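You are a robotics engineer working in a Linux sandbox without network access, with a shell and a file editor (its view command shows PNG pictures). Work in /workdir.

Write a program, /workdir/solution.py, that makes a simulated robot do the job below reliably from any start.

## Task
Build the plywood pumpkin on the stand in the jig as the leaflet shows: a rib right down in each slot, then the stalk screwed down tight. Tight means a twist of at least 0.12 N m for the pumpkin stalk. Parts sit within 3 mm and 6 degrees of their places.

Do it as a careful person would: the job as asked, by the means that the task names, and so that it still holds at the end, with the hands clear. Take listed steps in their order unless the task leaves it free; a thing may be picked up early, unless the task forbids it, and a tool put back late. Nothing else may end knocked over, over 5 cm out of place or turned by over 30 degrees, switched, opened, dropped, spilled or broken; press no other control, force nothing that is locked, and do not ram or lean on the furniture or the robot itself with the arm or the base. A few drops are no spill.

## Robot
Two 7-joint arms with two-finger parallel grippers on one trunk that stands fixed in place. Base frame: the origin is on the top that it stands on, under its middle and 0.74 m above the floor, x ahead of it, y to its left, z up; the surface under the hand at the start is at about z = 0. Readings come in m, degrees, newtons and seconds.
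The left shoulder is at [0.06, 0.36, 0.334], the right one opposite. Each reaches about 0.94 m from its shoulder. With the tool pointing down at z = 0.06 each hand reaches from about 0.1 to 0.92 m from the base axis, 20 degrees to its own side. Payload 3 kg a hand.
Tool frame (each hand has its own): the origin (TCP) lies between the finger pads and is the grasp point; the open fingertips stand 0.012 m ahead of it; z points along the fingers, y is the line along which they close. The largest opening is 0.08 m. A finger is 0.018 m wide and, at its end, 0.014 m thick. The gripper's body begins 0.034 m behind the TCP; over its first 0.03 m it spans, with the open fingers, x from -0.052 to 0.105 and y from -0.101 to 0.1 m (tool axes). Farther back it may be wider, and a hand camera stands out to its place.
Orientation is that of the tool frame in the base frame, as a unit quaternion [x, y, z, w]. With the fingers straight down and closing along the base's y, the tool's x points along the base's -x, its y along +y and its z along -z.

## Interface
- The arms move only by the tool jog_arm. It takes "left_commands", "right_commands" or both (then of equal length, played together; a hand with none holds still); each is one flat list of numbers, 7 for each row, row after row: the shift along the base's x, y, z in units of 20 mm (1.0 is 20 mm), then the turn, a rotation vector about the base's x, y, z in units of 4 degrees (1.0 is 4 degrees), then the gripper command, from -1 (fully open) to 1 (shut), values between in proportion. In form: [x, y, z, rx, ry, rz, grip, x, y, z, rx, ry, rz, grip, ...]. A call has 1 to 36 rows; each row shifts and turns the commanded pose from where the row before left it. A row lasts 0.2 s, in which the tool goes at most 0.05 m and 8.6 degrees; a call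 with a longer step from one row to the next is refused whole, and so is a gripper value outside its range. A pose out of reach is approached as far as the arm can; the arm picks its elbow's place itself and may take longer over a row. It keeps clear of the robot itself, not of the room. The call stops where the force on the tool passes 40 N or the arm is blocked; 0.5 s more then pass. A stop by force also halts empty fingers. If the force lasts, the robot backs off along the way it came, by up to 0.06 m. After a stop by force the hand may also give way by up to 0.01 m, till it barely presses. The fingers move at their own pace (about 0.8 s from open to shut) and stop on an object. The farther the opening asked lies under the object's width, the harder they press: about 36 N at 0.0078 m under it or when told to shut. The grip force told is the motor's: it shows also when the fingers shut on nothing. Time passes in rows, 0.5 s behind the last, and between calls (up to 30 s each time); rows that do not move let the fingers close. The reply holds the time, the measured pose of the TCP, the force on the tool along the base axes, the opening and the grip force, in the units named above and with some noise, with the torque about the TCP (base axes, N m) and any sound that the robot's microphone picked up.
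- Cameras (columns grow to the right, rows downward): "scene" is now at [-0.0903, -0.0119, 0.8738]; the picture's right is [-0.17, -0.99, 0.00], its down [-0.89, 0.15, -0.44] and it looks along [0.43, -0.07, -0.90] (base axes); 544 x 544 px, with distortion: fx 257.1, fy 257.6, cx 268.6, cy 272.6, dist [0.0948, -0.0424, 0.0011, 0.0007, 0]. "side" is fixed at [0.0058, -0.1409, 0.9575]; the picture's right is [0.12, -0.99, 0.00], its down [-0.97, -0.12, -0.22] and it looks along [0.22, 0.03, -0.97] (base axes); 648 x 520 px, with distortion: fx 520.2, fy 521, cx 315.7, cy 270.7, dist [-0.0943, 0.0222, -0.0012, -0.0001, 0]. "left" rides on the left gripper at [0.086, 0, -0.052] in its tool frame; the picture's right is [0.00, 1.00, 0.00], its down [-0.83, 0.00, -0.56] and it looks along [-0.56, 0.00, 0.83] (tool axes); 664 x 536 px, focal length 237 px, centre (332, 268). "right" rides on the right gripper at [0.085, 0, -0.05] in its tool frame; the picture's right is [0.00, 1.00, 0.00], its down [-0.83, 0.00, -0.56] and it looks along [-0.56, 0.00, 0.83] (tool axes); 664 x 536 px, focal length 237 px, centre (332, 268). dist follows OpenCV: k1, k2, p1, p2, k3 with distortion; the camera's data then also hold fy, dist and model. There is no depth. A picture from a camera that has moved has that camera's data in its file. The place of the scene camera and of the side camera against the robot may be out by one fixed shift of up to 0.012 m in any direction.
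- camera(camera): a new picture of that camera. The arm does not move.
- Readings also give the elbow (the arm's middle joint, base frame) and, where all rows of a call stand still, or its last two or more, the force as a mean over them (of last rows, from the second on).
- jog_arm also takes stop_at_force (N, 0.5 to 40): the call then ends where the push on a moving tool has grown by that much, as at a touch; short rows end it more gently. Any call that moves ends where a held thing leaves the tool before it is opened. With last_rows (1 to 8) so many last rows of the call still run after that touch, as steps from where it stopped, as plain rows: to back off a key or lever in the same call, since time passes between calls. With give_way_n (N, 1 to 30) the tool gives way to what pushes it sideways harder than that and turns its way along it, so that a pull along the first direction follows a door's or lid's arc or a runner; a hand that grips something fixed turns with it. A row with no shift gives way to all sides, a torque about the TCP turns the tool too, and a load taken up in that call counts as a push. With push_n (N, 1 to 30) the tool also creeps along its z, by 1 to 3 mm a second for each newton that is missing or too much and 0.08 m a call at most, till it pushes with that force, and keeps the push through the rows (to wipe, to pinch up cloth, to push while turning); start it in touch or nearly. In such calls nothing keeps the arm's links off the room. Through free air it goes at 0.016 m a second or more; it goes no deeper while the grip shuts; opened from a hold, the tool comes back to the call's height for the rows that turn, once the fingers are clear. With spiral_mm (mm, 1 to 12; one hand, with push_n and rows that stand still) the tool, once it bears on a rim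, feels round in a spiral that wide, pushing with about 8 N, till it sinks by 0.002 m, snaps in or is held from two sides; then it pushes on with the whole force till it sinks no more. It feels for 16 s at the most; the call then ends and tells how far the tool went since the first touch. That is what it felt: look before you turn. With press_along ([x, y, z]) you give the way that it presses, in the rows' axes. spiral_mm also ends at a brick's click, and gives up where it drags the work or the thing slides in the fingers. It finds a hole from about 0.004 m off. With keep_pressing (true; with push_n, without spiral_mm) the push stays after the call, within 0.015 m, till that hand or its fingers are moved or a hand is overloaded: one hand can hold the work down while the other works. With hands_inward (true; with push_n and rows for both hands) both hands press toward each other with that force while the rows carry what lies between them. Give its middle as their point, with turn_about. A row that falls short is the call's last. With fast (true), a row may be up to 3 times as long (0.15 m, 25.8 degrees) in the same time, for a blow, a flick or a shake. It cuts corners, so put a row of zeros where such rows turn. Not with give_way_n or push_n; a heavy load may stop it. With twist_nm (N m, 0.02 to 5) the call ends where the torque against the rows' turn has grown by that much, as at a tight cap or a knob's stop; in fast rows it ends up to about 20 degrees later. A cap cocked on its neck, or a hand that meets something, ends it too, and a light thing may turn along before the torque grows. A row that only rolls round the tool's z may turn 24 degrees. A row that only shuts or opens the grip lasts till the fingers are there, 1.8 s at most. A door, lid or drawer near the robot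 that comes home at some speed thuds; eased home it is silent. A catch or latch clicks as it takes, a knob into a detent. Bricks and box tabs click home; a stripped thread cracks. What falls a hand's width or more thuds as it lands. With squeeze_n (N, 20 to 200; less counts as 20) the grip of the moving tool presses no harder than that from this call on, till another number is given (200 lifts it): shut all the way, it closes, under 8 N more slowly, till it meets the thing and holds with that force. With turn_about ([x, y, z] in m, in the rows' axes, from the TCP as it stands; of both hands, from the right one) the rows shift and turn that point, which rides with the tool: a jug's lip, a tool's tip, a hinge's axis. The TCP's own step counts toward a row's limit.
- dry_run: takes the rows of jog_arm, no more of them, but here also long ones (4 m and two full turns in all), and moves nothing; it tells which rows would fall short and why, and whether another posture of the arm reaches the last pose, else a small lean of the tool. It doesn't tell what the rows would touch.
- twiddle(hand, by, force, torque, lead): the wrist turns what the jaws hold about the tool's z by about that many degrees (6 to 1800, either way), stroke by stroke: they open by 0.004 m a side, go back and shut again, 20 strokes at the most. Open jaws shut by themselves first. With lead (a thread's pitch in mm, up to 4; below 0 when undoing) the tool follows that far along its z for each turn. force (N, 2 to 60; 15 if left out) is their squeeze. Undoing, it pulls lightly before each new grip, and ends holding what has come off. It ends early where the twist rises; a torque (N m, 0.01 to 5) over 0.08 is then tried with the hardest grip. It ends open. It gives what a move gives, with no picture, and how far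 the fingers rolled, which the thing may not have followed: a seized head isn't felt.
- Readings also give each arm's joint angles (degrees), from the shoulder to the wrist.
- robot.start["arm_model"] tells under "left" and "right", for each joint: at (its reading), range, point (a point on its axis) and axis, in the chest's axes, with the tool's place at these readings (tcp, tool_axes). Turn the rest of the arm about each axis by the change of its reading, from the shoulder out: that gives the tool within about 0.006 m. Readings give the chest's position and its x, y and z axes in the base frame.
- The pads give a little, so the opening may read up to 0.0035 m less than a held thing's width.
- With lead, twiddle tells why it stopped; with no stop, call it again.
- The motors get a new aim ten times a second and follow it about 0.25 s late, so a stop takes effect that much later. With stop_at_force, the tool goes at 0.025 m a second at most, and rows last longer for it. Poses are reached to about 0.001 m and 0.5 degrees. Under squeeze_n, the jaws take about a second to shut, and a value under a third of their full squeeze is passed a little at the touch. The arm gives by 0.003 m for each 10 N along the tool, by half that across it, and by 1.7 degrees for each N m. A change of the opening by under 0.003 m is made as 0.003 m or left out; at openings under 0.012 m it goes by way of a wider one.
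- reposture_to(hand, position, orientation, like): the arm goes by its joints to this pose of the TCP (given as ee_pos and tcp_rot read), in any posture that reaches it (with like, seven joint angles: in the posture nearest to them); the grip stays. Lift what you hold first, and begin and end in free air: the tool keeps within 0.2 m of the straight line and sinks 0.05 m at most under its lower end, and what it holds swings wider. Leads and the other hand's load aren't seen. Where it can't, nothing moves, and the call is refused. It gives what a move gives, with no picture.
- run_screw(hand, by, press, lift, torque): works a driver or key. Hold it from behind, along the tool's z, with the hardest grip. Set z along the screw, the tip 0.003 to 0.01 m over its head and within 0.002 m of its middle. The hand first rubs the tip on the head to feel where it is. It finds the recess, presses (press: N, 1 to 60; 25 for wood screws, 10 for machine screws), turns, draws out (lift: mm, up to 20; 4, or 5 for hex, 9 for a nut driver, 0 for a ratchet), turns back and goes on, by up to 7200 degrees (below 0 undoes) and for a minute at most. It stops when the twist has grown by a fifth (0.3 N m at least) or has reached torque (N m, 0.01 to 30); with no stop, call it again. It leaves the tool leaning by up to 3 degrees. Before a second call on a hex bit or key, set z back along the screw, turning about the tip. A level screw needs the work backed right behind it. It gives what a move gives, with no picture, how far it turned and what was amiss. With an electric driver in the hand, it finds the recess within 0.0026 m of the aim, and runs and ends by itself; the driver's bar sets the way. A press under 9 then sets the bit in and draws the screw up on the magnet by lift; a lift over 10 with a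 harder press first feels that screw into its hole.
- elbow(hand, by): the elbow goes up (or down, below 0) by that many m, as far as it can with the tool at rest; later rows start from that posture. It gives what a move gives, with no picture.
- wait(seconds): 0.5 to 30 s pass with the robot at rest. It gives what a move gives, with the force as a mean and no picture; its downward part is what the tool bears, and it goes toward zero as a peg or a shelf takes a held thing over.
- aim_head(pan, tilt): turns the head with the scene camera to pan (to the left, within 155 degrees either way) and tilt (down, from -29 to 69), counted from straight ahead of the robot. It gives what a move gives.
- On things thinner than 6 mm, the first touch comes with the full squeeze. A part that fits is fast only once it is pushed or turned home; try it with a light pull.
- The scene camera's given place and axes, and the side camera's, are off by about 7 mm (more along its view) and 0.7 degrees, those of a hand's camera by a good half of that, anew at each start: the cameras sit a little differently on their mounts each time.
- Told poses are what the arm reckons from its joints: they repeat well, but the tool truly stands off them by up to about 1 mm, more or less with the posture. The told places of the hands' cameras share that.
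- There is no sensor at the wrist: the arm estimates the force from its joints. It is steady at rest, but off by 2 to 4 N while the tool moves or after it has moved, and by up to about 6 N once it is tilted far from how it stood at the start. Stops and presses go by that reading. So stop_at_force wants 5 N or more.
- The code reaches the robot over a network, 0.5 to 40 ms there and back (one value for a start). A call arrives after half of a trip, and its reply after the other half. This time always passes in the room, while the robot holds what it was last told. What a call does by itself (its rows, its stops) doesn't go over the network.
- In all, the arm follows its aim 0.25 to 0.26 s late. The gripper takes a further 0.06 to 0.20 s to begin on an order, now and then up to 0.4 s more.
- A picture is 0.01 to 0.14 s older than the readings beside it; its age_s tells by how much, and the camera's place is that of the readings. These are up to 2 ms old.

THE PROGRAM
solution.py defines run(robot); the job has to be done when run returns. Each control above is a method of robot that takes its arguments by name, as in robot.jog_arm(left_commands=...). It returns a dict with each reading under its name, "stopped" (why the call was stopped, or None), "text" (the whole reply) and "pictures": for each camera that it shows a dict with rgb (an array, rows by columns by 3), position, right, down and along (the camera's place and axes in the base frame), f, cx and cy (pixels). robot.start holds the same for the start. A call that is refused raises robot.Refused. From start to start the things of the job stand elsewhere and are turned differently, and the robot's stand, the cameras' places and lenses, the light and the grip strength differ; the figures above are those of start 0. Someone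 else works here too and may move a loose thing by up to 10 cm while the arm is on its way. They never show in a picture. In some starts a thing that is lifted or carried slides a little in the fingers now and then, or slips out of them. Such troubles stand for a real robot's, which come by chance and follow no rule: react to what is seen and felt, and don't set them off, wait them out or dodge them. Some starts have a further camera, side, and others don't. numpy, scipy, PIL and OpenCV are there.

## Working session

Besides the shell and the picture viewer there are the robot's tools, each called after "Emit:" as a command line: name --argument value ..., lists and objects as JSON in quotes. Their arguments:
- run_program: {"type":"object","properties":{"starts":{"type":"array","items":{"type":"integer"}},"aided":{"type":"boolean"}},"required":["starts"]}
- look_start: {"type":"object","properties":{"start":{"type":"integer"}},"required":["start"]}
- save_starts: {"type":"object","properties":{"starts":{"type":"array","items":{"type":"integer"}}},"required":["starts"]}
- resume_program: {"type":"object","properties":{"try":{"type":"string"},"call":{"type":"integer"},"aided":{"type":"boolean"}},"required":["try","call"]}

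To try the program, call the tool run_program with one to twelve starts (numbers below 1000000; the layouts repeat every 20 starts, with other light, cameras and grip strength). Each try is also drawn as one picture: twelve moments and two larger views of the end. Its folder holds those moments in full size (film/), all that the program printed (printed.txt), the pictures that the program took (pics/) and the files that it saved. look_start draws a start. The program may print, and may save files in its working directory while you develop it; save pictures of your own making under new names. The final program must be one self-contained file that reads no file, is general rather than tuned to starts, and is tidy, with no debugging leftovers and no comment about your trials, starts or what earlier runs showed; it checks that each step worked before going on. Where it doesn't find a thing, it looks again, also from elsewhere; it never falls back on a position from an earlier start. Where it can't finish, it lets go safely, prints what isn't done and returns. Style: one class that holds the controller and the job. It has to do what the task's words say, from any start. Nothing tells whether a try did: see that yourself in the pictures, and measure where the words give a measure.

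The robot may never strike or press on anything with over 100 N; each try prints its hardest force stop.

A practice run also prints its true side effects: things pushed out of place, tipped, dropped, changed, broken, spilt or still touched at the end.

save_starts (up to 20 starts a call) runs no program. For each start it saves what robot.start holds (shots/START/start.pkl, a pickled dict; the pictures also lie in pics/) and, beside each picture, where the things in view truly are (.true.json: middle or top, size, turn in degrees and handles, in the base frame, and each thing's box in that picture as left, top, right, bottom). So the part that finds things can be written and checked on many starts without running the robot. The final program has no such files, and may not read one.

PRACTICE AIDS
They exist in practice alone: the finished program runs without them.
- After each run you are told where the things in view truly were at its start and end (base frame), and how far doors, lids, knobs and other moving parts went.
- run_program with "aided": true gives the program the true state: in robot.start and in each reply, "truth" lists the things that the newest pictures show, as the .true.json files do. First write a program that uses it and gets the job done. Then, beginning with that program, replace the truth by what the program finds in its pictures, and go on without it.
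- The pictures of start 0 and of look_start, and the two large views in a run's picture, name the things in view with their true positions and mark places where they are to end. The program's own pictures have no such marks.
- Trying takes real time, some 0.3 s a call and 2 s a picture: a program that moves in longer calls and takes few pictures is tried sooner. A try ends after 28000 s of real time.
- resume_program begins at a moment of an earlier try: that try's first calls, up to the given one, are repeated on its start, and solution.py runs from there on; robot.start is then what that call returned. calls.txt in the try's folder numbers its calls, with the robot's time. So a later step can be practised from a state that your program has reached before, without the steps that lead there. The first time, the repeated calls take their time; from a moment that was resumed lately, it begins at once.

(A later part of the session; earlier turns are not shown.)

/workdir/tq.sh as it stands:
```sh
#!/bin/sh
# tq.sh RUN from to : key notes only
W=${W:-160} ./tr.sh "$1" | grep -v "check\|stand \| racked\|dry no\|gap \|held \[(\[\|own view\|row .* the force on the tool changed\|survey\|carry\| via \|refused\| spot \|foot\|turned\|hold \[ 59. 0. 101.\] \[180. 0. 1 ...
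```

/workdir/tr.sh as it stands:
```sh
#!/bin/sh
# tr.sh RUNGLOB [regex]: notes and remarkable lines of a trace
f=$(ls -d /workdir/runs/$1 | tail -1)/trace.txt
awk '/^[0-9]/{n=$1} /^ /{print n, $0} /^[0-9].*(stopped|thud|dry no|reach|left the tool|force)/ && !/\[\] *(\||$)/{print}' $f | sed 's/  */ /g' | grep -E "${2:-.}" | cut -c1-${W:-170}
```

```bash
cd /workdir && sed -n 1,400p vis.py
```

```text
"""Builds the plywood pumpkin: six ribs into the stand, then the stalk screwed down tight."""
from functools import cache
from itertools import product
from types import SimpleNamespace as Record

import cv2
import numpy as np
from scipy.linalg import block_diag
from scipy.spatial import cKDTree
from scipy.spatial.transform import Rotation

MM = 0.001
DEG = np.pi / 180
UP = np.array([0.0, 0.0, 1.0])


# ---------------------------------------------------------------- poses (4 x 4 matrices)

def pose_of(position=(0, 0, 0), rotation=np.eye(3)):
    pose = np.eye(4)
    pose[:3, :3] = rotation
    pose[:3, 3] = position
    return pose


def poses_of(positions, rotation_vectors):
    poses = np.tile(np.eye(4), (len(positions), 1, 1))
    poses[:, :3, :3], poses[:, :3, 3] = Rotation.from_rotvec(rotation_vectors).as_matrix(), positions
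    return poses


def turn(axis, degrees):
    return Rotation.from_rotvec(np.asarray(axis, float) * degrees * DEG).as_matrix()


def spin(degrees):
    return pose_of(rotation=turn(UP, degrees))


def shifted(pose, by):
    return pose_of(pose[:3, 3] + by, pose[:3, :3])


def inverse(pose):
    return pose_of(-pose[:3, 3] @ pose[:3, :3], pose[:3, :3].T)


def apply(pose, points):
    return np.asarray(points) @ pose[:3, :3].T + pose[:3, 3]


def apply_each(poses, points):
    return points @ poses[:, :3, :3].transpose(0, 2, 1) + poses[:, None, :3, 3]


def nudged(pose, step):
    """The pose after a shift and a turn (six numbers) in its own axes."""
    return pose @ pose_of(step[:3], Rotation.from_rotvec(step[3:]).as_matrix())


def offset(start, end):
    """The six numbers that nudge start onto end."""
    change = inverse(start) @ end
    return np.r_[change[:3, 3], Rotation.from_matrix(change[:3, :3]).as_rotvec()]


def heading(vector):
    return np.arctan2(vector[1], vector[0]) / DEG


def wrap(degrees, period=360):
    return (degrees + period / 2) % period - period / 2


def belief(shift_mm, turn_degrees, pivot=(0, 0, 0)):
    """The inverse covariance of a pose whose pivot may shift, and which may turn, by so much in its own axes."""
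    lever = np.eye(6)
    lever[:3, 3:] = np.cross(np.eye(3), np.asarray(pivot, float)).T
    lever /= np.r_[np.broadcast_to(shift_mm, 3) * MM, np.broadcast_to(turn_degrees, 3) * DEG][:, None]
    return lever.T @ lever


# ---------------------------------------------------------------- shapes (outlines in mm)

def prism(rings, low, high, edges=('top', 'bottom', 'sides'), frame=np.eye(4), pitch=2.0):
    """An outline (anticlockwise, holes clockwise) drawn out along z, with samples of the named edges.

    A sample holds a point, the edge's direction and the normals of the two faces that meet there.
    """
    rings = [np.asarray(ring, float) for ring in rings]
    corner, size, cell = rings[0].min(0) - 4, np.ptp(rings[0], axis=0) + 8, 0.25
    filled = np.zeros(np.ceil(size[::-1] / cell).astype(int) + 1, np.uint8)
    cv2.fillPoly(filled, [np.round((ring - corner) / cell * 16).astype(np.int32) for ring in rings], 1, shift=4)
    depth = cv2.distanceTransform(filled, cv2.DIST_L2, 5) - cv2.distanceTransform(1 - filled, cv2.DIST_L2, 5)
    samples = []
    for ring in rings:
        for before, start, end in zip(np.roll(ring, 1, 0), ring, np.roll(ring, -1, 0)):
            length = np.linalg.norm(end - start)
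            along = np.r_[(end - start) / length, 0]
            arriving = np.r_[(start - before) / np.linalg.norm(start - before), 0]
            side = np.cross(along, UP)
            count = max(1, round(length / pitch))
            for part in (np.arange(count) + 0.5) / count:
                point = start + part * (end - start)
                samples += [([*point, z], along, side, face) for name, z, face
                            in (('top', high, UP), ('bottom', low, -UP)) if name in edges]
            count = max(3, round((high - low) / pitch)) if 'sides' in edges else 0
            for part in (np.arange(count) + 1) / (count + 1):
                samples.append(([*start, low + part * (high - low)], UP, np.cross(arriving, UP), side))
    samples = np.array(samples).reshape(-1, 4, 3) @ frame[:3, :3].T
    samples[:, 0] = samples[:, 0] * MM + frame[:3, 3]
    corners = np.array([apply(frame, np.c_[rings[0], np.full(len(rings[0]), z)] * MM) for z in (low, high)])
    return Record(samples=samples, corners=corners, to_local=inverse(frame), depth=depth * cell * MM, cell=cell * MM,
                  low=np.r_[corner, low] * MM, high=np.r_[corner + size, high] * MM)


def circle(radius, count=36, phase=0.0):
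    angles = (np.arange(count) * 360 / count + phase) * DEG
    return radius * np.c_[np.cos(angles), np.sin(angles)]


def box(x0, x1, y0, y1):
    return np.array([[x0, y0], [x1, y0], [x1, y1], [x0, y1]], float)


def turned(outline, degrees):
    return np.asarray(outline) @ turn(UP, degrees)[:2, :2].T


def depth_inside(solid, points):
    """How deep points, given in the solid's axes, lie inside its outline."""
    cells = np.rint((points[..., :2] - solid.low[:2]) / solid.cell).astype(int)
    rows, columns = solid.depth.shape
    return solid.depth[cells[..., 1].clip(0, rows - 1), cells[..., 0].clip(0, columns - 1)]


def hidden_by(solid, pose, points, eye, slack=0.35 * MM):
    """Which of the points the solid hides from the eye."""
    to_local = solid.to_local @ inverse(pose)
    start = apply(to_local, points)
    ray = apply(to_local, eye) - start
    ray[np.abs(ray) < 1e-9] = 1e-9
    a, b = (solid.low + [0, 0, slack] - start) / ray, (solid.high - [0, 0, slack] - start) / ray
    enter, leave = np.minimum(a, b).max(1).clip(0), np.maximum(a, b).min(1).clip(None, 1)
    hidden = leave > enter
    parts = enter[hidden, None] + (leave - enter)[hidden, None] * np.linspace(0, 1, 24)
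    way = start[hidden, None] + parts[..., None] * ray[hidden, None]
    hidden[hidden] = (depth_inside(solid, way) > slack).any(1)
    return hidden


SLOT_HEADINGS = np.arange(30, 360, 60)
BASE_TOP, HUB_TOP, STUD_TOP = 21.3, 117.7, 127.0


def stand_shape():
    """The square base with its slots, the post, the notched hub and the stud."""
    slots = [turned(box(33.8, 55.2, -4.25, 4.25)[::-1], angle) for angle in SLOT_HEADINGS]
    arc = np.linspace(9.1, 50.9, 6) * DEG
    sector = np.r_[[[11.6, -4.25], [11.6, 4.25]], 26.9 * np.c_[np.cos(arc), np.sin(arc)]]
    return [prism([box(-65.9, 65.9, -65.9, 65.9)] + slots, 0, BASE_TOP, ['top']),
            prism([circle(7.5)], BASE_TOP, 103.8, []),
            prism([np.vstack([turned(sector, angle) for angle in SLOT_HEADINGS])], 103.8, HUB_TOP),
            prism([circle(3.05, 16)], HUB_TOP, STUD_TOP - 1, ['sides'])]


# A rib's axes are those of its slot: x outward from the stand's middle, z up from the table.
RIB_OUTLINE = np.array([
    [12.3, 105.3], [14.2, 104.1], [42.2, 103.0], [46.6, 101.9], [51.0, 99.2], [55.1, 94.4], [58.2, 88.2],
    [60.2, 80.6], [61.0, 71.7], [60.1, 62.1], [57.5, 53.4], [53.9, 47.2], [49.2, 42.8], [44.2, 40.7],
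    [38.4, 40.1], [27.8, 37.2], [27.8, 22.0], [34.5, 22.0], [34.5, 10.8], [35.5, 9.6], [53.5, 9.6],
    [54.5, 10.8], [54.5, 22.0], [61.8, 22.0], [66.4, 23.8], [69.8, 26.3], [71.5, 29.1], [77.1, 35.6],
    [81.1, 42.9], [84.3, 51.6], [86.3, 61.6], [87.2, 72.9], [86.5, 84.3], [84.7, 93.2], [82.3, 101.0],
    [78.8, 108.2], [74.6, 114.3], [69.6, 119.1], [63.8, 122.5], [57.9, 124.0], [51.9, 124.5], [46.1, 124.0],
    [41.5, 123.4], [30.6, 117.2], [12.3, 117.1]])
RIB_PLANE = pose_of(rotation=turn([1, 0, 0], 90))
RIB = [prism([RIB_OUTLINE], -3.97, 3.97, frame=RIB_PLANE)]
SLIM_RIB = prism([RIB_OUTLINE], -3.7, 3.7, [], RIB_PLANE)  # for drawing, which adds half a pixel all round
SLOTTED_RIB = RIB + [prism([box(15, 80, -25, 25)], 0, 20.5, [])]
TENON, RIB_MIDDLE, TONGUE = np.array([[44.5, 0, 15], [60, 0, 72], [18, 0, 110]]) * MM
STAND = stand_shape()
STALK = [prism([circle(25.05)], 0, 2.8, ['top', 'bottom']),
         prism([circle(15.0, 6, 3.5)], 7.9, 8.9, ['bottom']),
         prism([circle(12.0, 6)], 2.8, 14.0, []),
         prism([circle(12.0, 6)], 14.0, 38.3, ['sides']),
         prism([circle(11.55, 6, -3.5)], 38.3, 41.7, ['top'])]


LEAFLET_FACE = pose_of([0, 0, 4 * MM], turn([0, 1, 0], -60))
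LEAFLET = [prism([box(0, 300, -210, 210)], -4, 0, ['top'], LEAFLET_FACE, pitch=8),
           prism([[[4, 0], [193, 0], [151, 255]]], -208, 208, [], RIB_PLANE)]


def finger(side, opening):
    """The room that one finger takes, in the tool's axes."""
    outline = np.array([[-1, 15], [-1, -14], [10, -45], [44, -45], [19, -3], [17, 15]], float)
    outline = (outline + [opening / MM / 2, 0]) * [side, 1]
    return prism([outline], -12, 12, (), pose_of(rotation=np.array([[0, 0, 1], [1, 0, 0], [0, 1, 0.0]])))


# ---------------------------------------------------------------- pictures

def white_of(picture):
    """The log colour of the gripper's grey body, which fills the lowest rows of a hand camera's picture."""
    return np.log(np.median(picture['rgb'][-14:, 100:-100], (0, 1)) + 8.0)


def ramp(values, low, high):
    return ((values - low) / (high - low)).clip(0, 1).astype(np.float32)


def place_of(picture):
    axes = np.stack([picture['right'], picture['down'], picture['along']], 1)
    return pose_of(picture['position'], Rotation.from_matrix(axes).as_matrix())


def make_view(picture, arm, told, tool, opening):
    """A hand camera's picture, cut off above the gripper's body, with maps of the colours that matter."""
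    rgb = cv2.GaussianBlur(np.asarray(picture['rgb'][:445], np.float32), (0, 0), 0.6)
    red, green, blue = np.moveaxis(np.log(cv2.GaussianBlur(rgb, (0, 0), 0.6) + 8) - arm.white, 2, 0)
    orange = ramp(red - green, 0.38, 0.52)
    view = Record(rgb=rgb, arm=arm, told=told, error=np.zeros(6), f=picture['f'],
                  centre=np.array([picture['cx'], picture['cy']], float), tool=tool,
                  hand=Record(shape=[finger(1, opening), finger(-1, opening)], pose=tool),
                  light=green.astype(np.float32), orange=orange, wood=ramp(red - green, 0.0, 0.08) * (1 - orange),
                  olive=ramp(green - blue, 0.2, 0.3) * ramp(green - red, -0.03, 0.03),
                  table=ramp(2 * green - red - blue, 0.1, 0.18) * ramp(green - red, 0, 0.06)
                  * ramp(green - blue, 0.32, 0.24))
    view.clear = 1 - outline_of(view, camera_of(view), [view.hand])
    view.clear[[0, -1]] = view.clear[:, [0, -1]] = 0
    return view


def camera_of(view):
    return nudged(nudged(view.told, view.arm.mount), view.error)


def draw_solid(mask, corners):
    """Fills in a solid, given the pixels of the corners of its two faces."""
    low, high = np.rint(corners.clip(-2000, 2000) * 8).astype(np.int32)
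    cv2.fillPoly(mask, [low], 1, shift=3)
    for face in np.stack([low, high, np.roll(high, 1, 0), np.roll(low, 1, 0)], 1):
        cv2.fillConvexPoly(mask, face, 1, shift=3)
    return cv2.fillPoly(mask, [high], 1, shift=3)


def outline_of(view, camera, things):
    """A map that is 1 where the things stand in the picture."""
    covered = np.zeros(view.rgb.shape[:2], np.uint8)
    for thing in things:
        for solid in thing.shape:
            corners = apply(thing.pose, solid.corners)
            if ((corners - camera[:3, 3]) @ camera[:3, 2]).min() > 0.005:
                draw_solid(covered, project(view, camera, corners))
    return covered.astype(np.float32)


def project(view, camera, points):
    local = (points - camera[:3, 3]) @ camera[:3, :3]
    return local[..., :2] / local[..., 2:].clip(1e-3) * view.f + view.centre


def in_picture(view, pixels, margin=4):
    rows, columns = view.rgb.shape[:2]
    return ((pixels > margin) & (pixels < [columns - 1 - margin, rows - 1 - margin])).all(-1)


def read(image, pixels):
    """The image's values at pixels (an array of any shape, columns and rows last)."""
    flat = np.asarray(pixels, np.float32).reshape(-1, 2)
    padded = np.resize(flat, (len(flat) // 512 + 1, 512, 2))
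    values = cv2.remap(image, padded, None, cv2.INTER_LINEAR, borderMode=cv2.BORDER_REPLICATE)
    return values.reshape(-1, *image.shape[2:])[:len(flat)].reshape(*pixels.shape[:-1], *image.shape[2:])


def visible(points, eye, things):
    seen = np.ones(len(points), bool)
    for thing in things:
        for solid in thing.shape:
            seen[seen] = ~hidden_by(solid, thing.pose, points[seen], eye)
    return seen


def visible_edges(view, camera, thing, others):
    """The thing's edge samples that the view shows, and which of them lie on its silhouette."""
    samples = np.concatenate([solid.samples for solid in thing.shape])
    sight = apply(inverse(thing.pose), camera[:3, 3]) - samples[:, 0]
    sight /= np.linalg.norm(sight, axis=1, keepdims=True)
    first, second = (samples[:, 2] * sight).sum(1), (samples[:, 3] * sight).sum(1)
    sharp = (samples[:, 2] * samples[:, 3]).sum(1) < 0.87
    silhouette = (first > 0) != (second > 0)
    convex = (np.cross(samples[:, 2], samples[:, 3]) * samples[:, 1]).sum(1) > 0
    convex |= np.abs((samples[:, 2] * samples[:, 3]).sum(1)) < 1e-6
    keep = (silhouette & convex) | (sharp & (first > 0.2) & (second > 0.2))
    keep &= np.abs((samples[:, 1] * sight).sum(1)) < 0.97
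    keep &= in_picture(view, project(view, camera, apply(thing.pose, samples[:, 0])))
    keep[keep] = visible(apply(thing.pose, samples[keep, 0]), camera[:3, 3], [thing, view.hand] + others)
    return samples[keep], silhouette[keep]


def find_edges(view, camera, thing, others, reach):
    """For each visible edge sample, the likeliest edge in the picture across it, within reach pixels."""
    samples, silhouette = visible_edges(view, camera, thing, others)
    if not len(samples):
        return None
    pixels, ahead, beside = (project(view, camera, apply(thing.pose, samples[:, 0] + step * 1e-4))
                             for step in (0, samples[:, 1], samples[:, 2] + samples[:, 3]))
    along = ahead - pixels
    spacing = np.linalg.norm(along, axis=1) * 20
    along /= np.linalg.norm(along, axis=1, keepdims=True)
    across = along[:, ::-1] * [1, -1]
    across *= np.where((across * (beside - pixels)).sum(1) < 0, -1, 1)[:, None]
    steps = np.arange(-reach - 1.5, reach + 1.6, 0.5)
    line = pixels[:, None] + steps[:, None] * across[:, None]
    profile = sum(read(view.rgb, line + shift * along[:, None]) for shift in (-1, 0, 1)) / 3
    change = profile[:, 2:] - profile[:, :-2]
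    level = profile.mean((1, 2))[:, None] + 20
    strength = np.linalg.norm(change + 1.5 * (change - change.mean(2, keepdims=True)), axis=2) / level
    steps = steps[2:-2]
    before, middle, after = strength[:, :-2], strength[:, 1:-1], strength[:, 2:]
    merit = np.minimum(middle, 0.15 + 0.3 * middle) * np.exp(-0.5 * (steps / (0.7 * reach)) ** 2)
    best = np.where((middle >= before) & (middle > after), merit, 0).argmax(1)
    before, middle, after = (values[np.arange(len(best)), best] for values in (before, middle, after))
    found = (middle >= before) & (middle > after) & (middle > 0.05)
    distance = steps[best] + 0.25 * (before - after) / np.minimum(before - 2 * middle + after, -1e-9) * found
    share = np.minimum(spacing / 2, 1) * np.where(silhouette, 1, 0.5)
    return Record(points=samples[:, 0], across=across, pixels=pixels + distance[:, None] * across, share=share,
                  weight=found * share * np.minimum(middle / 0.25, 1), found=found, miss=-distance,
                  crosswise=silhouette & (np.abs(samples[:, 1, 1]) > 0.99))


def edge_equations(view, camera, thing, edges):
    """The edges' misses in pixels, and how they change with a nudge of the thing and of the camera."""
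    local = apply(inverse(camera) @ thing.pose, edges.points)
    miss = ((local[:, :2] / local[:, 2:] * view.f + view.centre - edges.pixels) * edges.across).sum(1)
    slope = np.c_[edges.across, -(edges.across * local[:, :2]).sum(1) / local[:, 2]] * view.f / local[:, 2:]
    own = slope @ (camera[:3, :3].T @ thing.pose[:3, :3])
    return miss, np.c_[own, np.cross(edges.points, own)], -np.c_[slope, np.cross(local, slope)]


def make_thing(shape, pose, shift_mm, turn_degrees, pivot=(0, 0, 0)):
    """A part that is expected at a pose, give or take a shift of its pivot and a turn about it."""
    return Record(shape=shape, pose=pose, expected=pose, belief=belief(shift_mm, turn_degrees, pivot),
                  match=0.0, seen=0.0, edges=[])


def match_of(thing):
    return thing.match if thing else 0.0


def fit(views, things, others=(), reaches=(4, 3, 2), calibrate=False):
    """Moves the things till their edges meet those in the pictures.

    Leaves in each thing's .match the share of its visible edges that were found where they should be.
    With calibrate, the camera's mount and each view's own small error are fitted too.
    """
    count = len(things)
    beliefs = [thing.belief for thing in things]
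    beliefs += [belief(5, 0.5)] + [belief(0.25, 0.04)] * len(views) if calibrate else []
    found = []
    for reach in reaches:
        found = [(v, t, find_edges(view, camera_of(view), thing,
                                   [other for other in [*things, *others] if other is not thing], reach))
                 for v, view in enumerate(views) for t, thing in enumerate(things)]
        found = [entry for entry in found if entry[2]]
        for scale in np.array([0.5, 0.3, 0.2, 0.2]) * reach:
            state = [offset(thing.expected, thing.pose) for thing in things]
            state += [views[0].arm.mount] + [view.error for view in views] if calibrate else []
            normal = block_diag(*beliefs)
            pull = normal @ np.concatenate(state)
            for v, t, edges in found:
                edges.miss, by_thing, by_camera = edge_equations(views[v], camera_of(views[v]), things[t], edges)
                weight = edges.weight / (1 + (edges.miss / scale) ** 2) ** 2 / (scale + 0.3) ** 2
                blocks = np.array([t, count, count + 1 + v] if calibrate else [t])
                index = (blocks[:, None] * 6 + np.arange(6)).ravel()
                slopes = np.c_[by_thing, by_camera, by_camera][:, :len(index)]
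                normal[np.ix_(index, index)] += slopes.T @ (slopes * weight[:, None])
                pull[index] += slopes.T @ (weight * edges.miss)
            step = -np.linalg.solve(normal, pull).reshape(-1, 6)
            for thing, change in zip(things, step):
                thing.pose = nudged(thing.pose, change)
            if calibrate:
                views[0].arm.mount = views[0].arm.mount + step[count]
                for view, change in zip(views, step[count + 1:]):
                    view.error = view.error + change
    for t, thing in enumerate(things):
        thing.edges = [edges for _, index, edges in found if index == t]
        thing.seen = sum(edges.share.sum() for edges in thing.edges)
        met = sum(edges.share[edges.found & (np.abs(edges.miss) < 0.8)].sum() for edges in thing.edges)
        thing.match = met / (thing.seen + 5)


# ---------------------------------------------------------------- free space

CELL = 2 * MM


def table_grid(middle, half, height, cell=CELL):
    xs, ys = (np.arange(m - half, m + half, cell) for m in middle[:2])
    return np.stack([*np.meshgrid(xs, ys, indexing='ij'), np.full((len(xs), len(ys)), height)], -1)
```

```bash
cd /workdir && sed -n 400,767p vis.py
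```

```text
    return np.stack([*np.meshgrid(xs, ys, indexing='ij'), np.full((len(xs), len(ys)), height)], -1)


ROOM_CELL, TALLEST, UNSEEN = 0.01, 0.28, 9.0
ROOM = table_grid([0.35, 0], 0.75, 0, ROOM_CELL)


def carve(heights, view):
    """Lowers the map of how high things may stand, wherever the view shows bare table behind."""
    camera = camera_of(view)
    bare = cv2.erode(cv2.blur(view.table, (3, 3)) * view.clear, np.ones((3, 3), np.uint8))
    for level in np.r_[0:0.06:0.01, 0.06:0.27:0.015]:
        points = ROOM + level * UP
        free = (read(bare, project(view, camera, points)) > 0.6) & ((points - camera[:3, 3]) @ camera[:3, 2] > 0.02)
        heights[free] = np.minimum(heights[free], level)


def room_cells(points):
    return np.rint((points - ROOM[0, 0])[..., :2] / ROOM_CELL).astype(np.int32).clip(0, min(ROOM.shape[:2]) - 1)


def height_at(heights, points):
    cells = room_cells(points)
    return heights[cells[..., 0], cells[..., 1]]


def footprints(things):
    """A map of the room that is 1 under the things and just round them."""
    covered = np.zeros(ROOM.shape[:2], np.uint8)
    for thing in things:
        corners = np.vstack([apply(thing.pose, solid.corners.reshape(-1, 3)) for solid in thing.shape])
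        cv2.fillConvexPoly(covered, cv2.convexHull(room_cells(corners)[:, ::-1].copy()), 1)
    return cv2.dilate(covered, np.ones((5, 5), np.uint8))


def fenced(heights, things, columns):
    """The map to plan by: no entries for what is known by its shape, a little margin, and walls round the table."""
    seen = (heights == 0).astype(np.uint8)
    heights = cv2.dilate(np.minimum(heights, TALLEST) * (1 - footprints(things)), np.ones((3, 3), np.uint8))
    for column in columns:
        near = np.linalg.norm((ROOM - column)[..., :2], axis=2) < 0.16
        heights[near], seen[near] = 0, 1
    table = cv2.fillConvexPoly(np.zeros_like(seen), cv2.convexHull(cv2.findNonZero(seen)), 1)
    return np.where(cv2.erode(table, np.ones((3, 3), np.uint8)) > 0, heights, UNSEEN)


def table_width(heights, side):
    """How far the bare table was seen to go to the left (1) or right (-1), ahead of the robot."""
    ahead = (ROOM[:, 0, 0] > 0.15) & (ROOM[:, 0, 0] < 0.5)
    return np.median((side * ROOM[..., 1] * (heights == 0)).max(1)[ahead])


def clearance(points, things, enough=0.02):
    """How far each set of points stays from the things, if less than enough."""
    gaps = np.full(points.shape[:-1], enough)
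    low, high = points.reshape(-1, 3).min(0, initial=9), points.reshape(-1, 3).max(0, initial=-9)
    for thing in things:
        for solid in thing.shape:
            corners = apply(thing.pose, solid.corners)
            if (corners.min((0, 1)) > high + enough).any() or (corners.max((0, 1)) < low - enough).any():
                continue
            local = apply(solid.to_local @ inverse(thing.pose), points)
            beyond = np.maximum(solid.low - local, local - solid.high)
            near = beyond.max(-1) < enough
            across = np.linalg.norm(beyond[near][:, :2].clip(0), axis=1) - depth_inside(solid, local[near])
            gaps[near] = np.minimum(gaps[near], np.maximum(across, beyond[near][:, 2]))
    return gaps.min(-1)


# ---------------------------------------------------------------- finding the parts

def colour_at(views, colour, points):
    """How well the views that show the points agree that they have that colour (a map for each view)."""
    total = count = 0
    for view, image in zip(views, colour):
        pixels = project(view, camera_of(view), points)
        shown = read(view.clear, pixels)
        total, count = total + shown * read(image, pixels), count + shown
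    return total / np.maximum(count, min(len(views), 2))


def peaks(score, count, radius):
    """The indices of the highest local maxima, at least radius cells apart."""
    score = score.copy()
    for _ in range(count):
        index = np.unravel_index(score.argmax(), score.shape)
        yield index
        cv2.circle(score, (int(index[1]), int(index[0])), radius, float(score.min()), -1)


def best_turn(scores):
    """Of (angle, map) pairs, the best value in each cell and the angle that gave it."""
    best = angles = None
    for angle, score in scores:
        if best is None:
            best, angles = score, np.full(score.shape, float(angle))
        angles[score > best] = angle
        best = np.maximum(best, score)
    return best, angles


def correlate(image, points, weights):
    """The weighted sum of the image at the points (m), laid out round each of its cells."""
    cells = np.rint(np.asarray(points) / CELL).astype(int)
    half = np.abs(cells).max()
    kernel = np.zeros((2 * half + 1,) * 2, np.float32)
    np.add.at(kernel, tuple((cells + half).T), weights)
    return cv2.filter2D(image, -1, kernel, borderType=cv2.BORDER_CONSTANT)


def find_stand(view, middle, half):
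    """The empty stand in one view: a wooden square with six dark slots. None if it is not there."""
    grid = table_grid(middle, half, BASE_TOP * MM)
    light, wood = (colour_at([view], [image], grid) for image in (view.light, view.wood + view.orange))
    dark = cv2.morphologyEx(light, cv2.MORPH_BLACKHAT, np.ones((9, 9), np.uint8)).clip(0, 0.8) / 0.8 * wood
    dark, wood = cv2.GaussianBlur(dark, (0, 0), 0.7), cv2.GaussianBlur(wood, (0, 0), 1.5)
    slots = np.vstack([turned([[r, 0] for r in range(37, 54, 2)], angle) for angle in SLOT_HEADINGS]) * MM
    corners = box(-1, 1, -1, 1) * MM

    def score(angle):
        total = correlate(dark, turned(slots, angle), 1) - correlate(dark, turned(slots, angle + 30), 1)
        square = correlate(wood, turned(corners * 58, angle), 1) - correlate(wood, turned(corners * 78, angle), 1)
        return total / len(slots) + square / 8

    best, angles = best_turn((angle, score(angle)) for angle in range(-90, 90, 3))
    stands = []
    for index, angle in product(peaks(best, 3, 10), (0, 60, -60)):
        pose = pose_of(grid[index] * [1, 1, 0], turn(UP, angles[index] + angle))
        stands.append(make_thing(STAND, pose, 6, [0.5, 0.5, 4]))
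        fit([view], stands[-1:], reaches=(4, 3, 2, 2))
    stand = max(stands, key=match_of)
    return stand if stand.match > 0.55 and stand.seen > 60 else None


def inner_points(solid, pitch, margin):
    """Points spread over the middle plane of a solid."""
    low, high = solid.low, solid.high
    grid = np.stack(np.meshgrid(*(np.arange(low[i], high[i], pitch) for i in (0, 1)), (low[2] + high[2]) / 2), -1)
    return apply(inverse(solid.to_local), grid[depth_inside(solid, grid) > margin])


RIB_POINTS = inner_points(RIB[0], 6 * MM, 2 * MM)


def colour_share(views, thing, points, colour, others=()):
    """The share of a thing's points that have its colour, wherever nothing else stands before them."""
    points, values = apply(thing.pose, points), [np.zeros(3)]
    for view in views:
        camera = camera_of(view)
        pixels = project(view, camera, points)
        shown = in_picture(view, pixels) & visible(points, camera[:3, 3], [view.hand, *others])
        values.append(read(getattr(view, colour), pixels[shown]))
    return float(np.concatenate(values).mean())


def find_standing_ribs(views, middle, half, others):
    """The ribs that stand upright in slots."""
    heights = RIB_POINTS[:, 2].round(4)
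    layers = [(colour_at(views, [view.orange for view in views], table_grid(middle, half, height)),
               RIB_POINTS[heights == height, :2] - [0.06, 0]) for height in np.unique(heights[heights > 0.025])[::2]]
    count = sum(len(points) for _, points in layers)

    def score(angle):
        return sum(correlate(image, turned(np.r_[points, points + [0, 0.012], points - [0, 0.012]], angle),
                             np.repeat([1, -0.3, -0.3], len(points))) for image, points in layers) / count

    best, angles = best_turn((angle, score(angle)) for angle in range(0, 360, 6))
    grid, ribs = table_grid(middle, half, 0), []
    for index in peaks(best, 10, 18):
        pose = pose_of(grid[index], turn(UP, angles[index])) @ pose_of([-0.06, 0, 0])
        ribs.append(make_thing(SLOTTED_RIB, pose, [5, 5, 0.5], [1, 1, 5], TENON))
        fit(views, ribs[-1:], others, reaches=(6, 4, 3))
    ribs = [rib for rib in ribs if colour_share(views, rib, RIB_POINTS[heights > 0.025], 'orange', others) > 0.8]
    fit(views, ribs, others, reaches=(3, 2))
    return [rib for rib in ribs if rib.match > 0.55]


def overlap(view, camera, solid, pose, evidence):
    """The sum of the evidence over the pixels that a solid would cover."""
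    corners = project(view, camera, apply(pose, solid.corners))
    x0, y0 = np.maximum(corners.min((0, 1)), 0).astype(int)
    x1, y1 = np.maximum(corners.max((0, 1)) + 2, 0).astype(int)
    patch = evidence[y0:y1, x0:x1]
    return patch[draw_solid(np.zeros(patch.shape, np.uint8), corners - [x0, y0]) > 0].sum() if patch.size else 0.0


def climb(score, poses, pivot, shift_mm, turn_degrees, rounds=10, count=100, keep=16):
    """A random search that starts from the poses and narrows in; gives the best few, the very best first."""
    random, pivot, poses = np.random.default_rng(0), pose_of(pivot), np.array(poses)
    spread = np.r_[np.broadcast_to(shift_mm, 3) * MM, np.broadcast_to(turn_degrees, 3) * DEG]
    values = np.array(score(poses))
    for width, kept in zip(np.geomspace(1, 0.2, rounds), np.geomspace(keep, keep / 8 + 1, rounds)):
        best = np.argsort(-values)[:round(kept)]
        poses, values = poses[best], values[best]
        for _ in range(max(1, count // len(poses))):
            steps = random.normal(size=(len(poses), 6)) * spread * width
            tried = poses @ pivot @ poses_of(steps[:, :3], steps[:, 3:]) @ inverse(pivot)
            reached = np.array(score(tried))
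            poses[reached > values], values = tried[reached > values], np.maximum(values, reached)
    return list(poses[np.argsort(-values)])


def find_leaflet(views, middle, others):
    """The leaflet that faces the robot from behind the middle: a board with a light border. None if there is none."""
    rim = LEAFLET[0].samples[::2]
    inner, outer = rim[:, 0] - 0.004 * rim[:, 2], rim[:, 0] + 0.008 * rim[:, 2]
    maps = [(view, camera_of(view), cv2.GaussianBlur(view.light - view.table, (0, 0), 1.5)) for view in views]

    def score(poses):
        total = 0
        for view, camera, image in maps:
            within, beyond = (project(view, camera, apply_each(poses, points)) for points in (inner, outer))
            total += ((read(image, within) - read(image, beyond)) * read(view.clear, within)).clip(-1, 1).mean(1)
        return total

    starts = [pose_of(place, turn(UP, yaw)) for yaw in range(-18, 19, 6)
              for place in table_grid(middle + [0.2, 0, 0], 0.2, 0, 0.01).reshape(-1, 3)]
    leaflet = make_thing(LEAFLET, climb(score, starts, [0, 0, 0], [4, 10, 0], [0, 0, 2], count=400, keep=40)[0],
                         [8, 8, 1], [0.3, 1, 3])
    fit(views, [leaflet], others, reaches=(6, 4, 3, 2))
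    return leaflet if leaflet.match > 0.5 else None


def ends_met(rib):
    """The share of the short edges across a rib's thickness that are where they should be."""
    misses = np.concatenate([[9]] + [np.where(e.found, np.abs(e.miss), 9)[e.crosswise] for e in rib.edges])
    return (misses < 1.2).mean()


def stray_orange(view, others):
    """Above zero where orange shows that no known rib explains, below zero where no rib can be."""
    camera = camera_of(view)
    ribs = outline_of(view, camera, [other for other in others if other.shape[0] is RIB[0]])
    orange = view.orange * (1 - cv2.dilate(ribs, np.ones((5, 5), np.uint8)))
    return (orange - (1 - view.orange) * (1 - 0.8 * outline_of(view, camera, others))) * view.clear


def orange_spots(views, middle, half, others, heights):
    """The middles of the biggest lumps of stray orange in what was free space."""
    maps = [cv2.dilate(stray_orange(view, others), np.ones((3, 3), np.uint8)) for view in views]
    grid = table_grid(middle, half, 0, 0.005)
    points = grid + np.arange(0.005, 0.16, 0.01)[:, None, None, None] * UP
    values = np.array([read(image, project(view, camera_of(view), points)) for view, image in zip(views, maps)])
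    lump = ((values > 0.5).sum(0) >= 2) & (values.min(0) > -0.5) & (points[..., 2] > height_at(heights, grid) - 0.01)
    lump[lump] = clearance(points[lump][:, None], others) > 0
    weights = ((values > 0.5).sum(0) ** 3 * lump).astype(np.float32)
    density = cv2.GaussianBlur(weights.sum(0), (0, 0), 5)
    for index in peaks(density, 3, 22):
        near = weights * (np.linalg.norm(grid - grid[index], axis=2) < 0.085)
        if (near > 0).sum() > 20:
            yield (points * near[..., None]).sum((0, 1, 2)) / near.sum()


def rib_score(views, others):
    """A function that tells for many poses of a rib at once how much stray orange each would explain."""
    maps = [(view, camera_of(view), cv2.GaussianBlur(stray_orange(view, others), (0, 0), 1.5)) for view in views]

    def score(poses):
        points, total = apply_each(poses, RIB_POINTS), 0
        for view, camera, image in maps:
            sight = points.mean(1) - camera[:3, 3]
            distance = np.linalg.norm(sight, axis=1)
            facing = np.abs((sight * poses[:, :3, 1]).sum(1) / distance).clip(0, 1)
            total += read(image, project(view, camera, points)).mean(1) * (facing + 0.3 * np.sqrt(1 - facing ** 2))
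        return total + points[..., 2].min(1).clip(None, 0) / 0.01

    return score


RIB_CENTRE = RIB_POINTS.mean(0)
RIB_TURNS = np.array([pose_of(rotation=turn(UP, a) @ turn([1, 0, 0], b) @ turn([0, 1, 0], c)) @ pose_of(-RIB_CENTRE)
                      for b in range(-90, 91, 15) for c in range(0, 360, 15)
                      for a in np.linspace(0, 360, int(24 * np.cos(b * DEG)) + 1, endpoint=False)])


def laid_flat(pose):
    """The rib's pose with one face on the table."""
    level = Rotation.align_vectors([UP], [pose[:3, 1] * np.sign(pose[2, 1])])[0].as_matrix() @ pose[:3, :3]
    return pose_of([*apply(pose, RIB_CENTRE)[:2], 4 * MM], level) @ pose_of(-RIB_CENTRE)


def fit_rib(views, poses, others, shift_mm, turn_degrees, reaches=(5, 4, 3, 2, 2)):
    """The best fit of a rib from any of the poses. None if the views do not bear it out."""
    ribs = []
    for pose in poses:
        rib = make_thing(RIB, pose, shift_mm, turn_degrees, RIB_CENTRE)
        fit(views, [rib], others, reaches)
        if apply(rib.pose, RIB_POINTS)[:, 2].max() < 0.011:
            rib = make_thing(RIB, laid_flat(rib.pose), [3, 0.3, 3], [0.2, 3, 0.2], RIB_CENTRE)
            fit(views, [rib], others, reaches)
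        rib.merit = rib.match + colour_share(views, rib, RIB_POINTS, 'orange', others) / 2
        ribs.append(rib)
    rib = max(ribs, key=lambda thing: thing.merit)
    return rib if rib.match > 0.5 and rib.merit > 0.85 else None


def find_loose_rib(views, middle, others):
    """A rib that lies, leans or stands near the middle in any way at all."""
    score = rib_score(views, others)
    starts = np.concatenate([pose_of(middle * [1, 1, part]) @ RIB_TURNS for part in (0.4, 0.8, 1.2)])
    poses = []
    for pose in climb(score, starts, RIB_CENTRE, 6, 9, rounds=12, count=4000, keep=400):
        if all(np.abs(apply(pose, RIB_POINTS) - apply(other, RIB_POINTS)).max() > 0.012 for other in poses):
            poses.append(pose)
    return fit_rib(views, poses[:4], others, 5, 6)


def find_held_rib(view, tool, expected, others):
    """A rib that has slid in its plane between another hand's fingers, from a view of its face."""
    pivot = apply(inverse(expected), tool[:3, 3]) * [1, 0, 1]
    starts = [expected @ pose_of(pivot, turn([0, 1, 0], angle)) @ pose_of(-point)
              for point in inner_points(RIB[0], 5 * MM, -3.5 * MM) for angle in range(0, 360, 6)]
    poses = climb(rib_score([view], others), starts, RIB_CENTRE, [3, 0, 3], [0, 4, 0], count=400, keep=24)
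    return fit_rib([view], poses, others, [4, 1, 4], [1, 4, 1])


def ring(radius, height, count):
    return np.c_[circle(radius, count), np.full(count, height)] * MM


DISC_POINTS = ring(21, 4, 16)
PEG_POINTS = np.vstack([ring(7, height, 5) for height in (20, 27, 34, 40)])


def fit_stalk(views, pose, others, shift_mm, tilt_degrees, reaches=(5, 3, 2)):
    """Fits the stalk near a pose, trying every turn of its six-sided peg. None if it is not there."""
    tilt = [*np.broadcast_to(tilt_degrees, 2), 15]
    tries = [make_thing(STALK, pose, shift_mm, tilt) for _ in range(3)]
    for stalk, angle in zip(tries, (0, 20, -20)):
        stalk.pose = pose @ spin(angle)
        fit(views, [stalk], others, reaches)
    stalk = max(tries, key=match_of)
    peg = Record(shape=STALK[1:], pose=stalk.pose)
    stalk.disc = colour_share(views, stalk, DISC_POINTS, 'olive', [peg, *others])
    stalk.peg = colour_share(views, stalk, PEG_POINTS, 'wood', [Record(shape=STALK[:1], pose=stalk.pose), *others])
    return stalk if stalk.match > 0.45 and stalk.disc > 0.4 and stalk.peg > 0.55 else None


def stalk_score(views):
    """A function that tells how well poses of the stalk cover the stalk's colours in the views."""
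    maps = [(view, camera_of(view), (2 * view.olive - 1) * (1 - view.wood) * view.clear,
             (view.wood - 0.7) * (1 - view.olive) * view.clear) for view in views]
    return lambda poses: [sum(overlap(view, camera, STALK[0], pose, disc) + overlap(view, camera, STALK[3], pose, peg)
                              for view, camera, disc, peg in maps) for pose in poses]


LYING_STALK = pose_of([0, 0, 23.6 * MM], turn([0, 1, 0], 109))


def find_stalk(views, middle, half, others):
    """The stalk, standing or lying, on the table or on top of something. None if the views do not show it."""
    score, stalks = stalk_score(views), [None]
    for level in (0, 0.02, 0.12, 0.05, 0.085):
        grid = table_grid(middle, half, level)
        olive = np.maximum(*(colour_at(views, [view.olive for view in views], grid + height * UP)
                             for height in (0.003, 0.024)))
        olive = cv2.GaussianBlur(olive, (0, 0), 7)
        for place in (pose_of(grid[index]) for index in peaks(olive, 3, 25) if olive[index] > 0.04):
            standing = climb(score, [place], [0, 0, 0], [7, 7, 4 * (level > 0)], 0, rounds=6, count=16)[0]
            stalks.append(fit_stalk(views, standing, others, [4, 4, 4 if level else 0.5], 2 if level else 0.3))
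            if match_of(stalks[-1]) < 0.7:
                starts = [place @ spin(angle) @ rest for angle in range(0, 360, 20)
                          for rest in (LYING_STALK, pose_of([0, 0, 0.02], turn([0, 1, 0], 30)))]
                stalks += [fit_stalk(views, pose, others, 4, 8)
                           for pose in climb(score, starts, [0, 0, 0], 6, [12, 12, 0])[:2]]
            if max(map(match_of, stalks)) >= 0.7:
                return max(stalks, key=match_of)
    return max(stalks, key=match_of)
```

```bash
cd /workdir && W=170 ./tq.sh 031_start8 | uniq -c -f1 | sed 's/^ *1 //' | head -120
```

```text
98 DROP 7 12
101 LOST [ 0.367 -0.076 0.115]
123 leaflet [ 0.2 0.1 -0.1] [0.1 0. 0.1] 0.85
138 FOUND [359.1 -87.2 0.6] [-74.6 -0. 6. ] [ 0.409 -0.013 0.019] 0.83 1.32
138 loose plans 24 [34.3 35.3 36. 36.4]
143 plan right 34.3 hold [ 21. -9. 110.6] [ 90. 0. 180.] 0.024 lean 15 [30.4, 15.4, 20.2, 145.6, 32.5, 10.9, 11.8]
144 pre ('[-0.1 0.2 0. ] [-0.1 0. -0.2]', 0.92)
151 edge held ('[-0.2 0.1 -0.4] [-0.1 0.5 -0.1]', 0.89)
151 LAYDOWN
157 put down [ 90.3 204.2 4. ] [-90. 0. -90.3] lean 0 0.8
181 leaflet [ 0.4 0.6 -0. ] [-0. -0. 0.] 0.85
192 FOUND [ 90.5 205.7 3.8] [-90. 0. -90.4] [0.161 0.147 0.004] 0.87 1.33
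192 loose plans 195 [21.7 24. 24.5 25.1]
197 plan right 21.7 hold [72. -9. 57.5] [-90. -78. -0.] 0.036 lean 0 [62.3, 22.2, 15.6, 136.1, -14.5, 23.0, -77.6]
198 pre ('[-0.4 0. 0.2] [ 0.1 0.1 -0. ]', 0.86)
205 edge held ('[ 2. 0.5 -3.5] [ 0. -2.2 -0.2]', 0.93)
213 edge held ('[-0.4 0.2 0.4] [ 0.1 0.4 -0.1]', 0.88)
221 edge held ('[0. 0.1 0.2] [ 0.2 -0. -0.1]', 0.84)
229 edge held ('[-0. 0.1 -0.1] [-0.1 0. -0. ]', 0.83)
237 edge held ('[-0. -0.1 0.1] [-0.1 -0.1 -0. ]', 0.87)
246 LAYDOWN
     24 246 STAGES
303 leaflet [ 6.4 -0.4 0.2] [ 0. 0. -0.9] 0.93
318 FOUND [443.8 -60. 8.1] [ 86. -12.6 173.3] [0.397 0.017 0.025] 0.85 1.34
318 loose plans 10 [37.4 38.4 44.9 45.5]
323 plan right 37.4 hold [45.6 11.5 25. ] [ 90. 0. -22.] 0.044 lean 10 [46.2, 14.5, -4.1, 147.7, -22.9, 9.6, 72.6]
324 pre ('[0.3 0.3 0.3] [0.1 0. 0.1]', 0.89)
329 NOGRIP [0.2 0.5 0.8] [-0. 0. 0.1]
351 leaflet [-0.3 -0.1 -0.1] [-0. 0. -0.1] 0.92
366 FOUND [439.9 -67.2 -0.6] [ 71.5 -0.9 178.8] [0.384 0.001 0.023] 0.86 1.35
366 loose plans 62 [20.9 21.9 24.4 24.9]
371 plan right 20.9 hold [66.4 10.6 43.3] [-109.8 57.9 157. ] 0.036 lean 10 [46.1, 13.8, 2.0, 152.1, 12.8, 4.8, -82.5]
372 pre ('[ 0.5 1.5 -0. ] [ 0.7 -0.2 -0.4]', 0.83)
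379 edge held ('[ 0.4 -0.9 -1.2] [ 0.1 -0.8 0.9]', 0.91)
387 edge held ('[-0. 0.2 0. ] [-0.1 0. -0.4]', 0.79)
387 meet right [465.8 -69.1 107. ] [ 39.7 -8.9 -145. ] 10.3 taker [ 54. 0. 108.] [180. -7. 180.]
403 STAGES
434 DROP 4 7
435 jogr t498.5 [314.4 -77.9 145.7] w0.016 F[0.7, 0.6, -0.3] [] ['heard: thud'] 
437 LOST [ 0.314 -0.078 0.115]
460 leaflet [-0.2 -0.2 -0.1] [-0. -0. 0.] 0.89
475 FOUND [379.1 -4.3 25.9] [ 90.1 0. -163.9] [0.304 0.048 0.026] 0.89 1.36
475 loose plans 86 [20.2 20.9 21.2 21.7]
480 plan right 20.9 hold [ 19.9 11.5 110.6] [ -90. 0. -158.] 0.024 lean 22 [53.8, 29.6, 0.6, 113.5, 16.0, 55.5, -152.8]
481 pre ('[ 0.1 -0.6 -0.2] [-0.1 0. 0.1]', 0.93)
488 edge held ('[0.5 0.5 0.9] [-0.2 0.9 -0.3]', 0.91)
495 edge held ('[ 0.4 -0.3 -0.1] [-0.1 -0.1 0.1]', 0.89)
495 meet right [ 459.2 -106.4 208.6] [ 45.1 -1.2 -176.4] 19.6 taker [ 54. 0. 108.] [180. -24. 180.]
508 STAGES
625 firm 13 11.2
628 firm 13 0.3
652 plan left 38.5 hold [ 49. 0. 114.] [180. -14. -0.] 0.024 lean 14 [38.3, 38.1, 38.8, 103.6, -31.2, 35.3, -177.6]
675 firm 13 -0.2
699 stalk at [ 67.7 -179. 0. ] [ -0. -0. -18.3] 0.91
802 plan left 25.8 hold [ 0. 0. 30.] [180. 12. 105.] 0.044 lean 12 [47.1, 26.9, 34.8, 136.4, -35.2, 13.4, -2.9]
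803 stalk near ('[ 66.9 -178.8 -0. ] [ -0. 0. -23.1]', 0.88)
809 held stalk [ 5.7 0. 29.4] [-168.2 0.2 89.2] 0.88
816 put down [490. 180. 0.] [ 0. 0. -29.2] lean 12 0.9
835 stalk at [490.1 179.3 -0.5] [-0. 0. 22.5] 0.89
840 plan left 0.2 hold [ 0. 0. 28.] [ 180. 0. -105.] 0.044 lean 0 [22.5, 15.2, 0.3, 143.5, -0.1, 21.5, -13.8]
841 stalk near ('[489.9 179.5 -0.1] [-0.1 0.1 36.7]', 0.84)
847 held stalk [ 0.5 -0.1 27.7] [ 179.7 0.4 -122.3] 0.7
848 DROPSTALK 7 16
849 jogl t930.8 [384.8 -8.9 213.3] w0.0308 F[2.2, 0.4, 0.6] [] ['heard: thud'] 
851 LOST stalk [ 0.385 -0.009 0.213]
868 stalk at [415.5 0.7 22.5] [38.5 61.5 30.4] 0.86
888 plan left 31.3 hold [ 4.6 1.5 35.1] [180. 77. 18.] 0.036 lean 19 [49.6, 23.4, -0.6, 125.6, -30.0, 39.4, 67.5]
889 stalk near ('[414.8 0.6 23. ] [37.6 62.3 28.8]', 0.84)
895 held stalk [32.3 -0. 12.7] [-178.2 77.3 1.7] 0.82
901 put down [224.8 150. 33. ] [ 0.2 -27.3 -0.3] lean 50 12.5
920 stalk at [257.4 159. -0.6] [-0. -0. -1.2] 0.85
938 plan right 3.2 hold [ 0. 0. 28.] [-180. 0. -120.] 0.044 lean 0 [38.9, 28.9, 28.9, 124.7, -26.2, 32.2, 61.4]
939 stalk near ('[256.9 158.9 -0.3] [-0. 0. -1.]', 0.9)
945 held stalk [ 0.3 -0.2 28. ] [-179.8 0.3 -96.2] 0.82
952 held stalk [ 0.2 -0.2 28. ] [-179.8 0.2 -94. ] 0.77
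954 held stalk [ 0.4 -0.3 27.9] [-179.8 0.3 -94.3] 0.77
956 held stalk [ 0.5 -0.2 27.9] [-179.9 0.3 -93.9] 0.8
957 ON [ 0. -0.4 124.3]
960 held stalk [ 0.5 -0.2 27.9] [179.7 0.2 -94.7] 0.84
961 twir t1113.2 [ 314.3 -134.3 149.8] w0.0367 F[0.4, 0.0, -3.3] ['hand', 'by', 'force', 'torque', 'lead'] ['fingers rolled: 1020.0', 'strokes: 7'] 
961 twiddle None [ -0.1 0.4 122.1] [-0.08, -0.11, -0.01]
962 twir t1174.4 [ 314.2 -135.3 146.8] w0.0359 F[-1.6, 1.6, -1.1] ['hand', 'by', 'force', 'torque', 'lead'] ['fingers rolled: 900.0', 'strokes: 6'] 
962 twiddle None [ -0.1 -0.6 119.1] [-0.16, -0.34, -0.02]
963 twir t1198.2 [ 314.9 -134.6 146.3] w0.036 F[-1.0, 1.9, -0.3] ['hand', 'by', 'force', 'torque', 'lead'] ['fingers rolled: 111.0', 'strokes: 3', 'stopped: the twist at 
963 twiddle the twist at the wrist rose to the torque asked for [ 0. -0.8 118.6] [-0.22, -0.23, 0.02]
966 end stalk ('[ 0.6 -0.5 118.6] [ 0.1 0. -10.7]', 0.8421646612888884)
```

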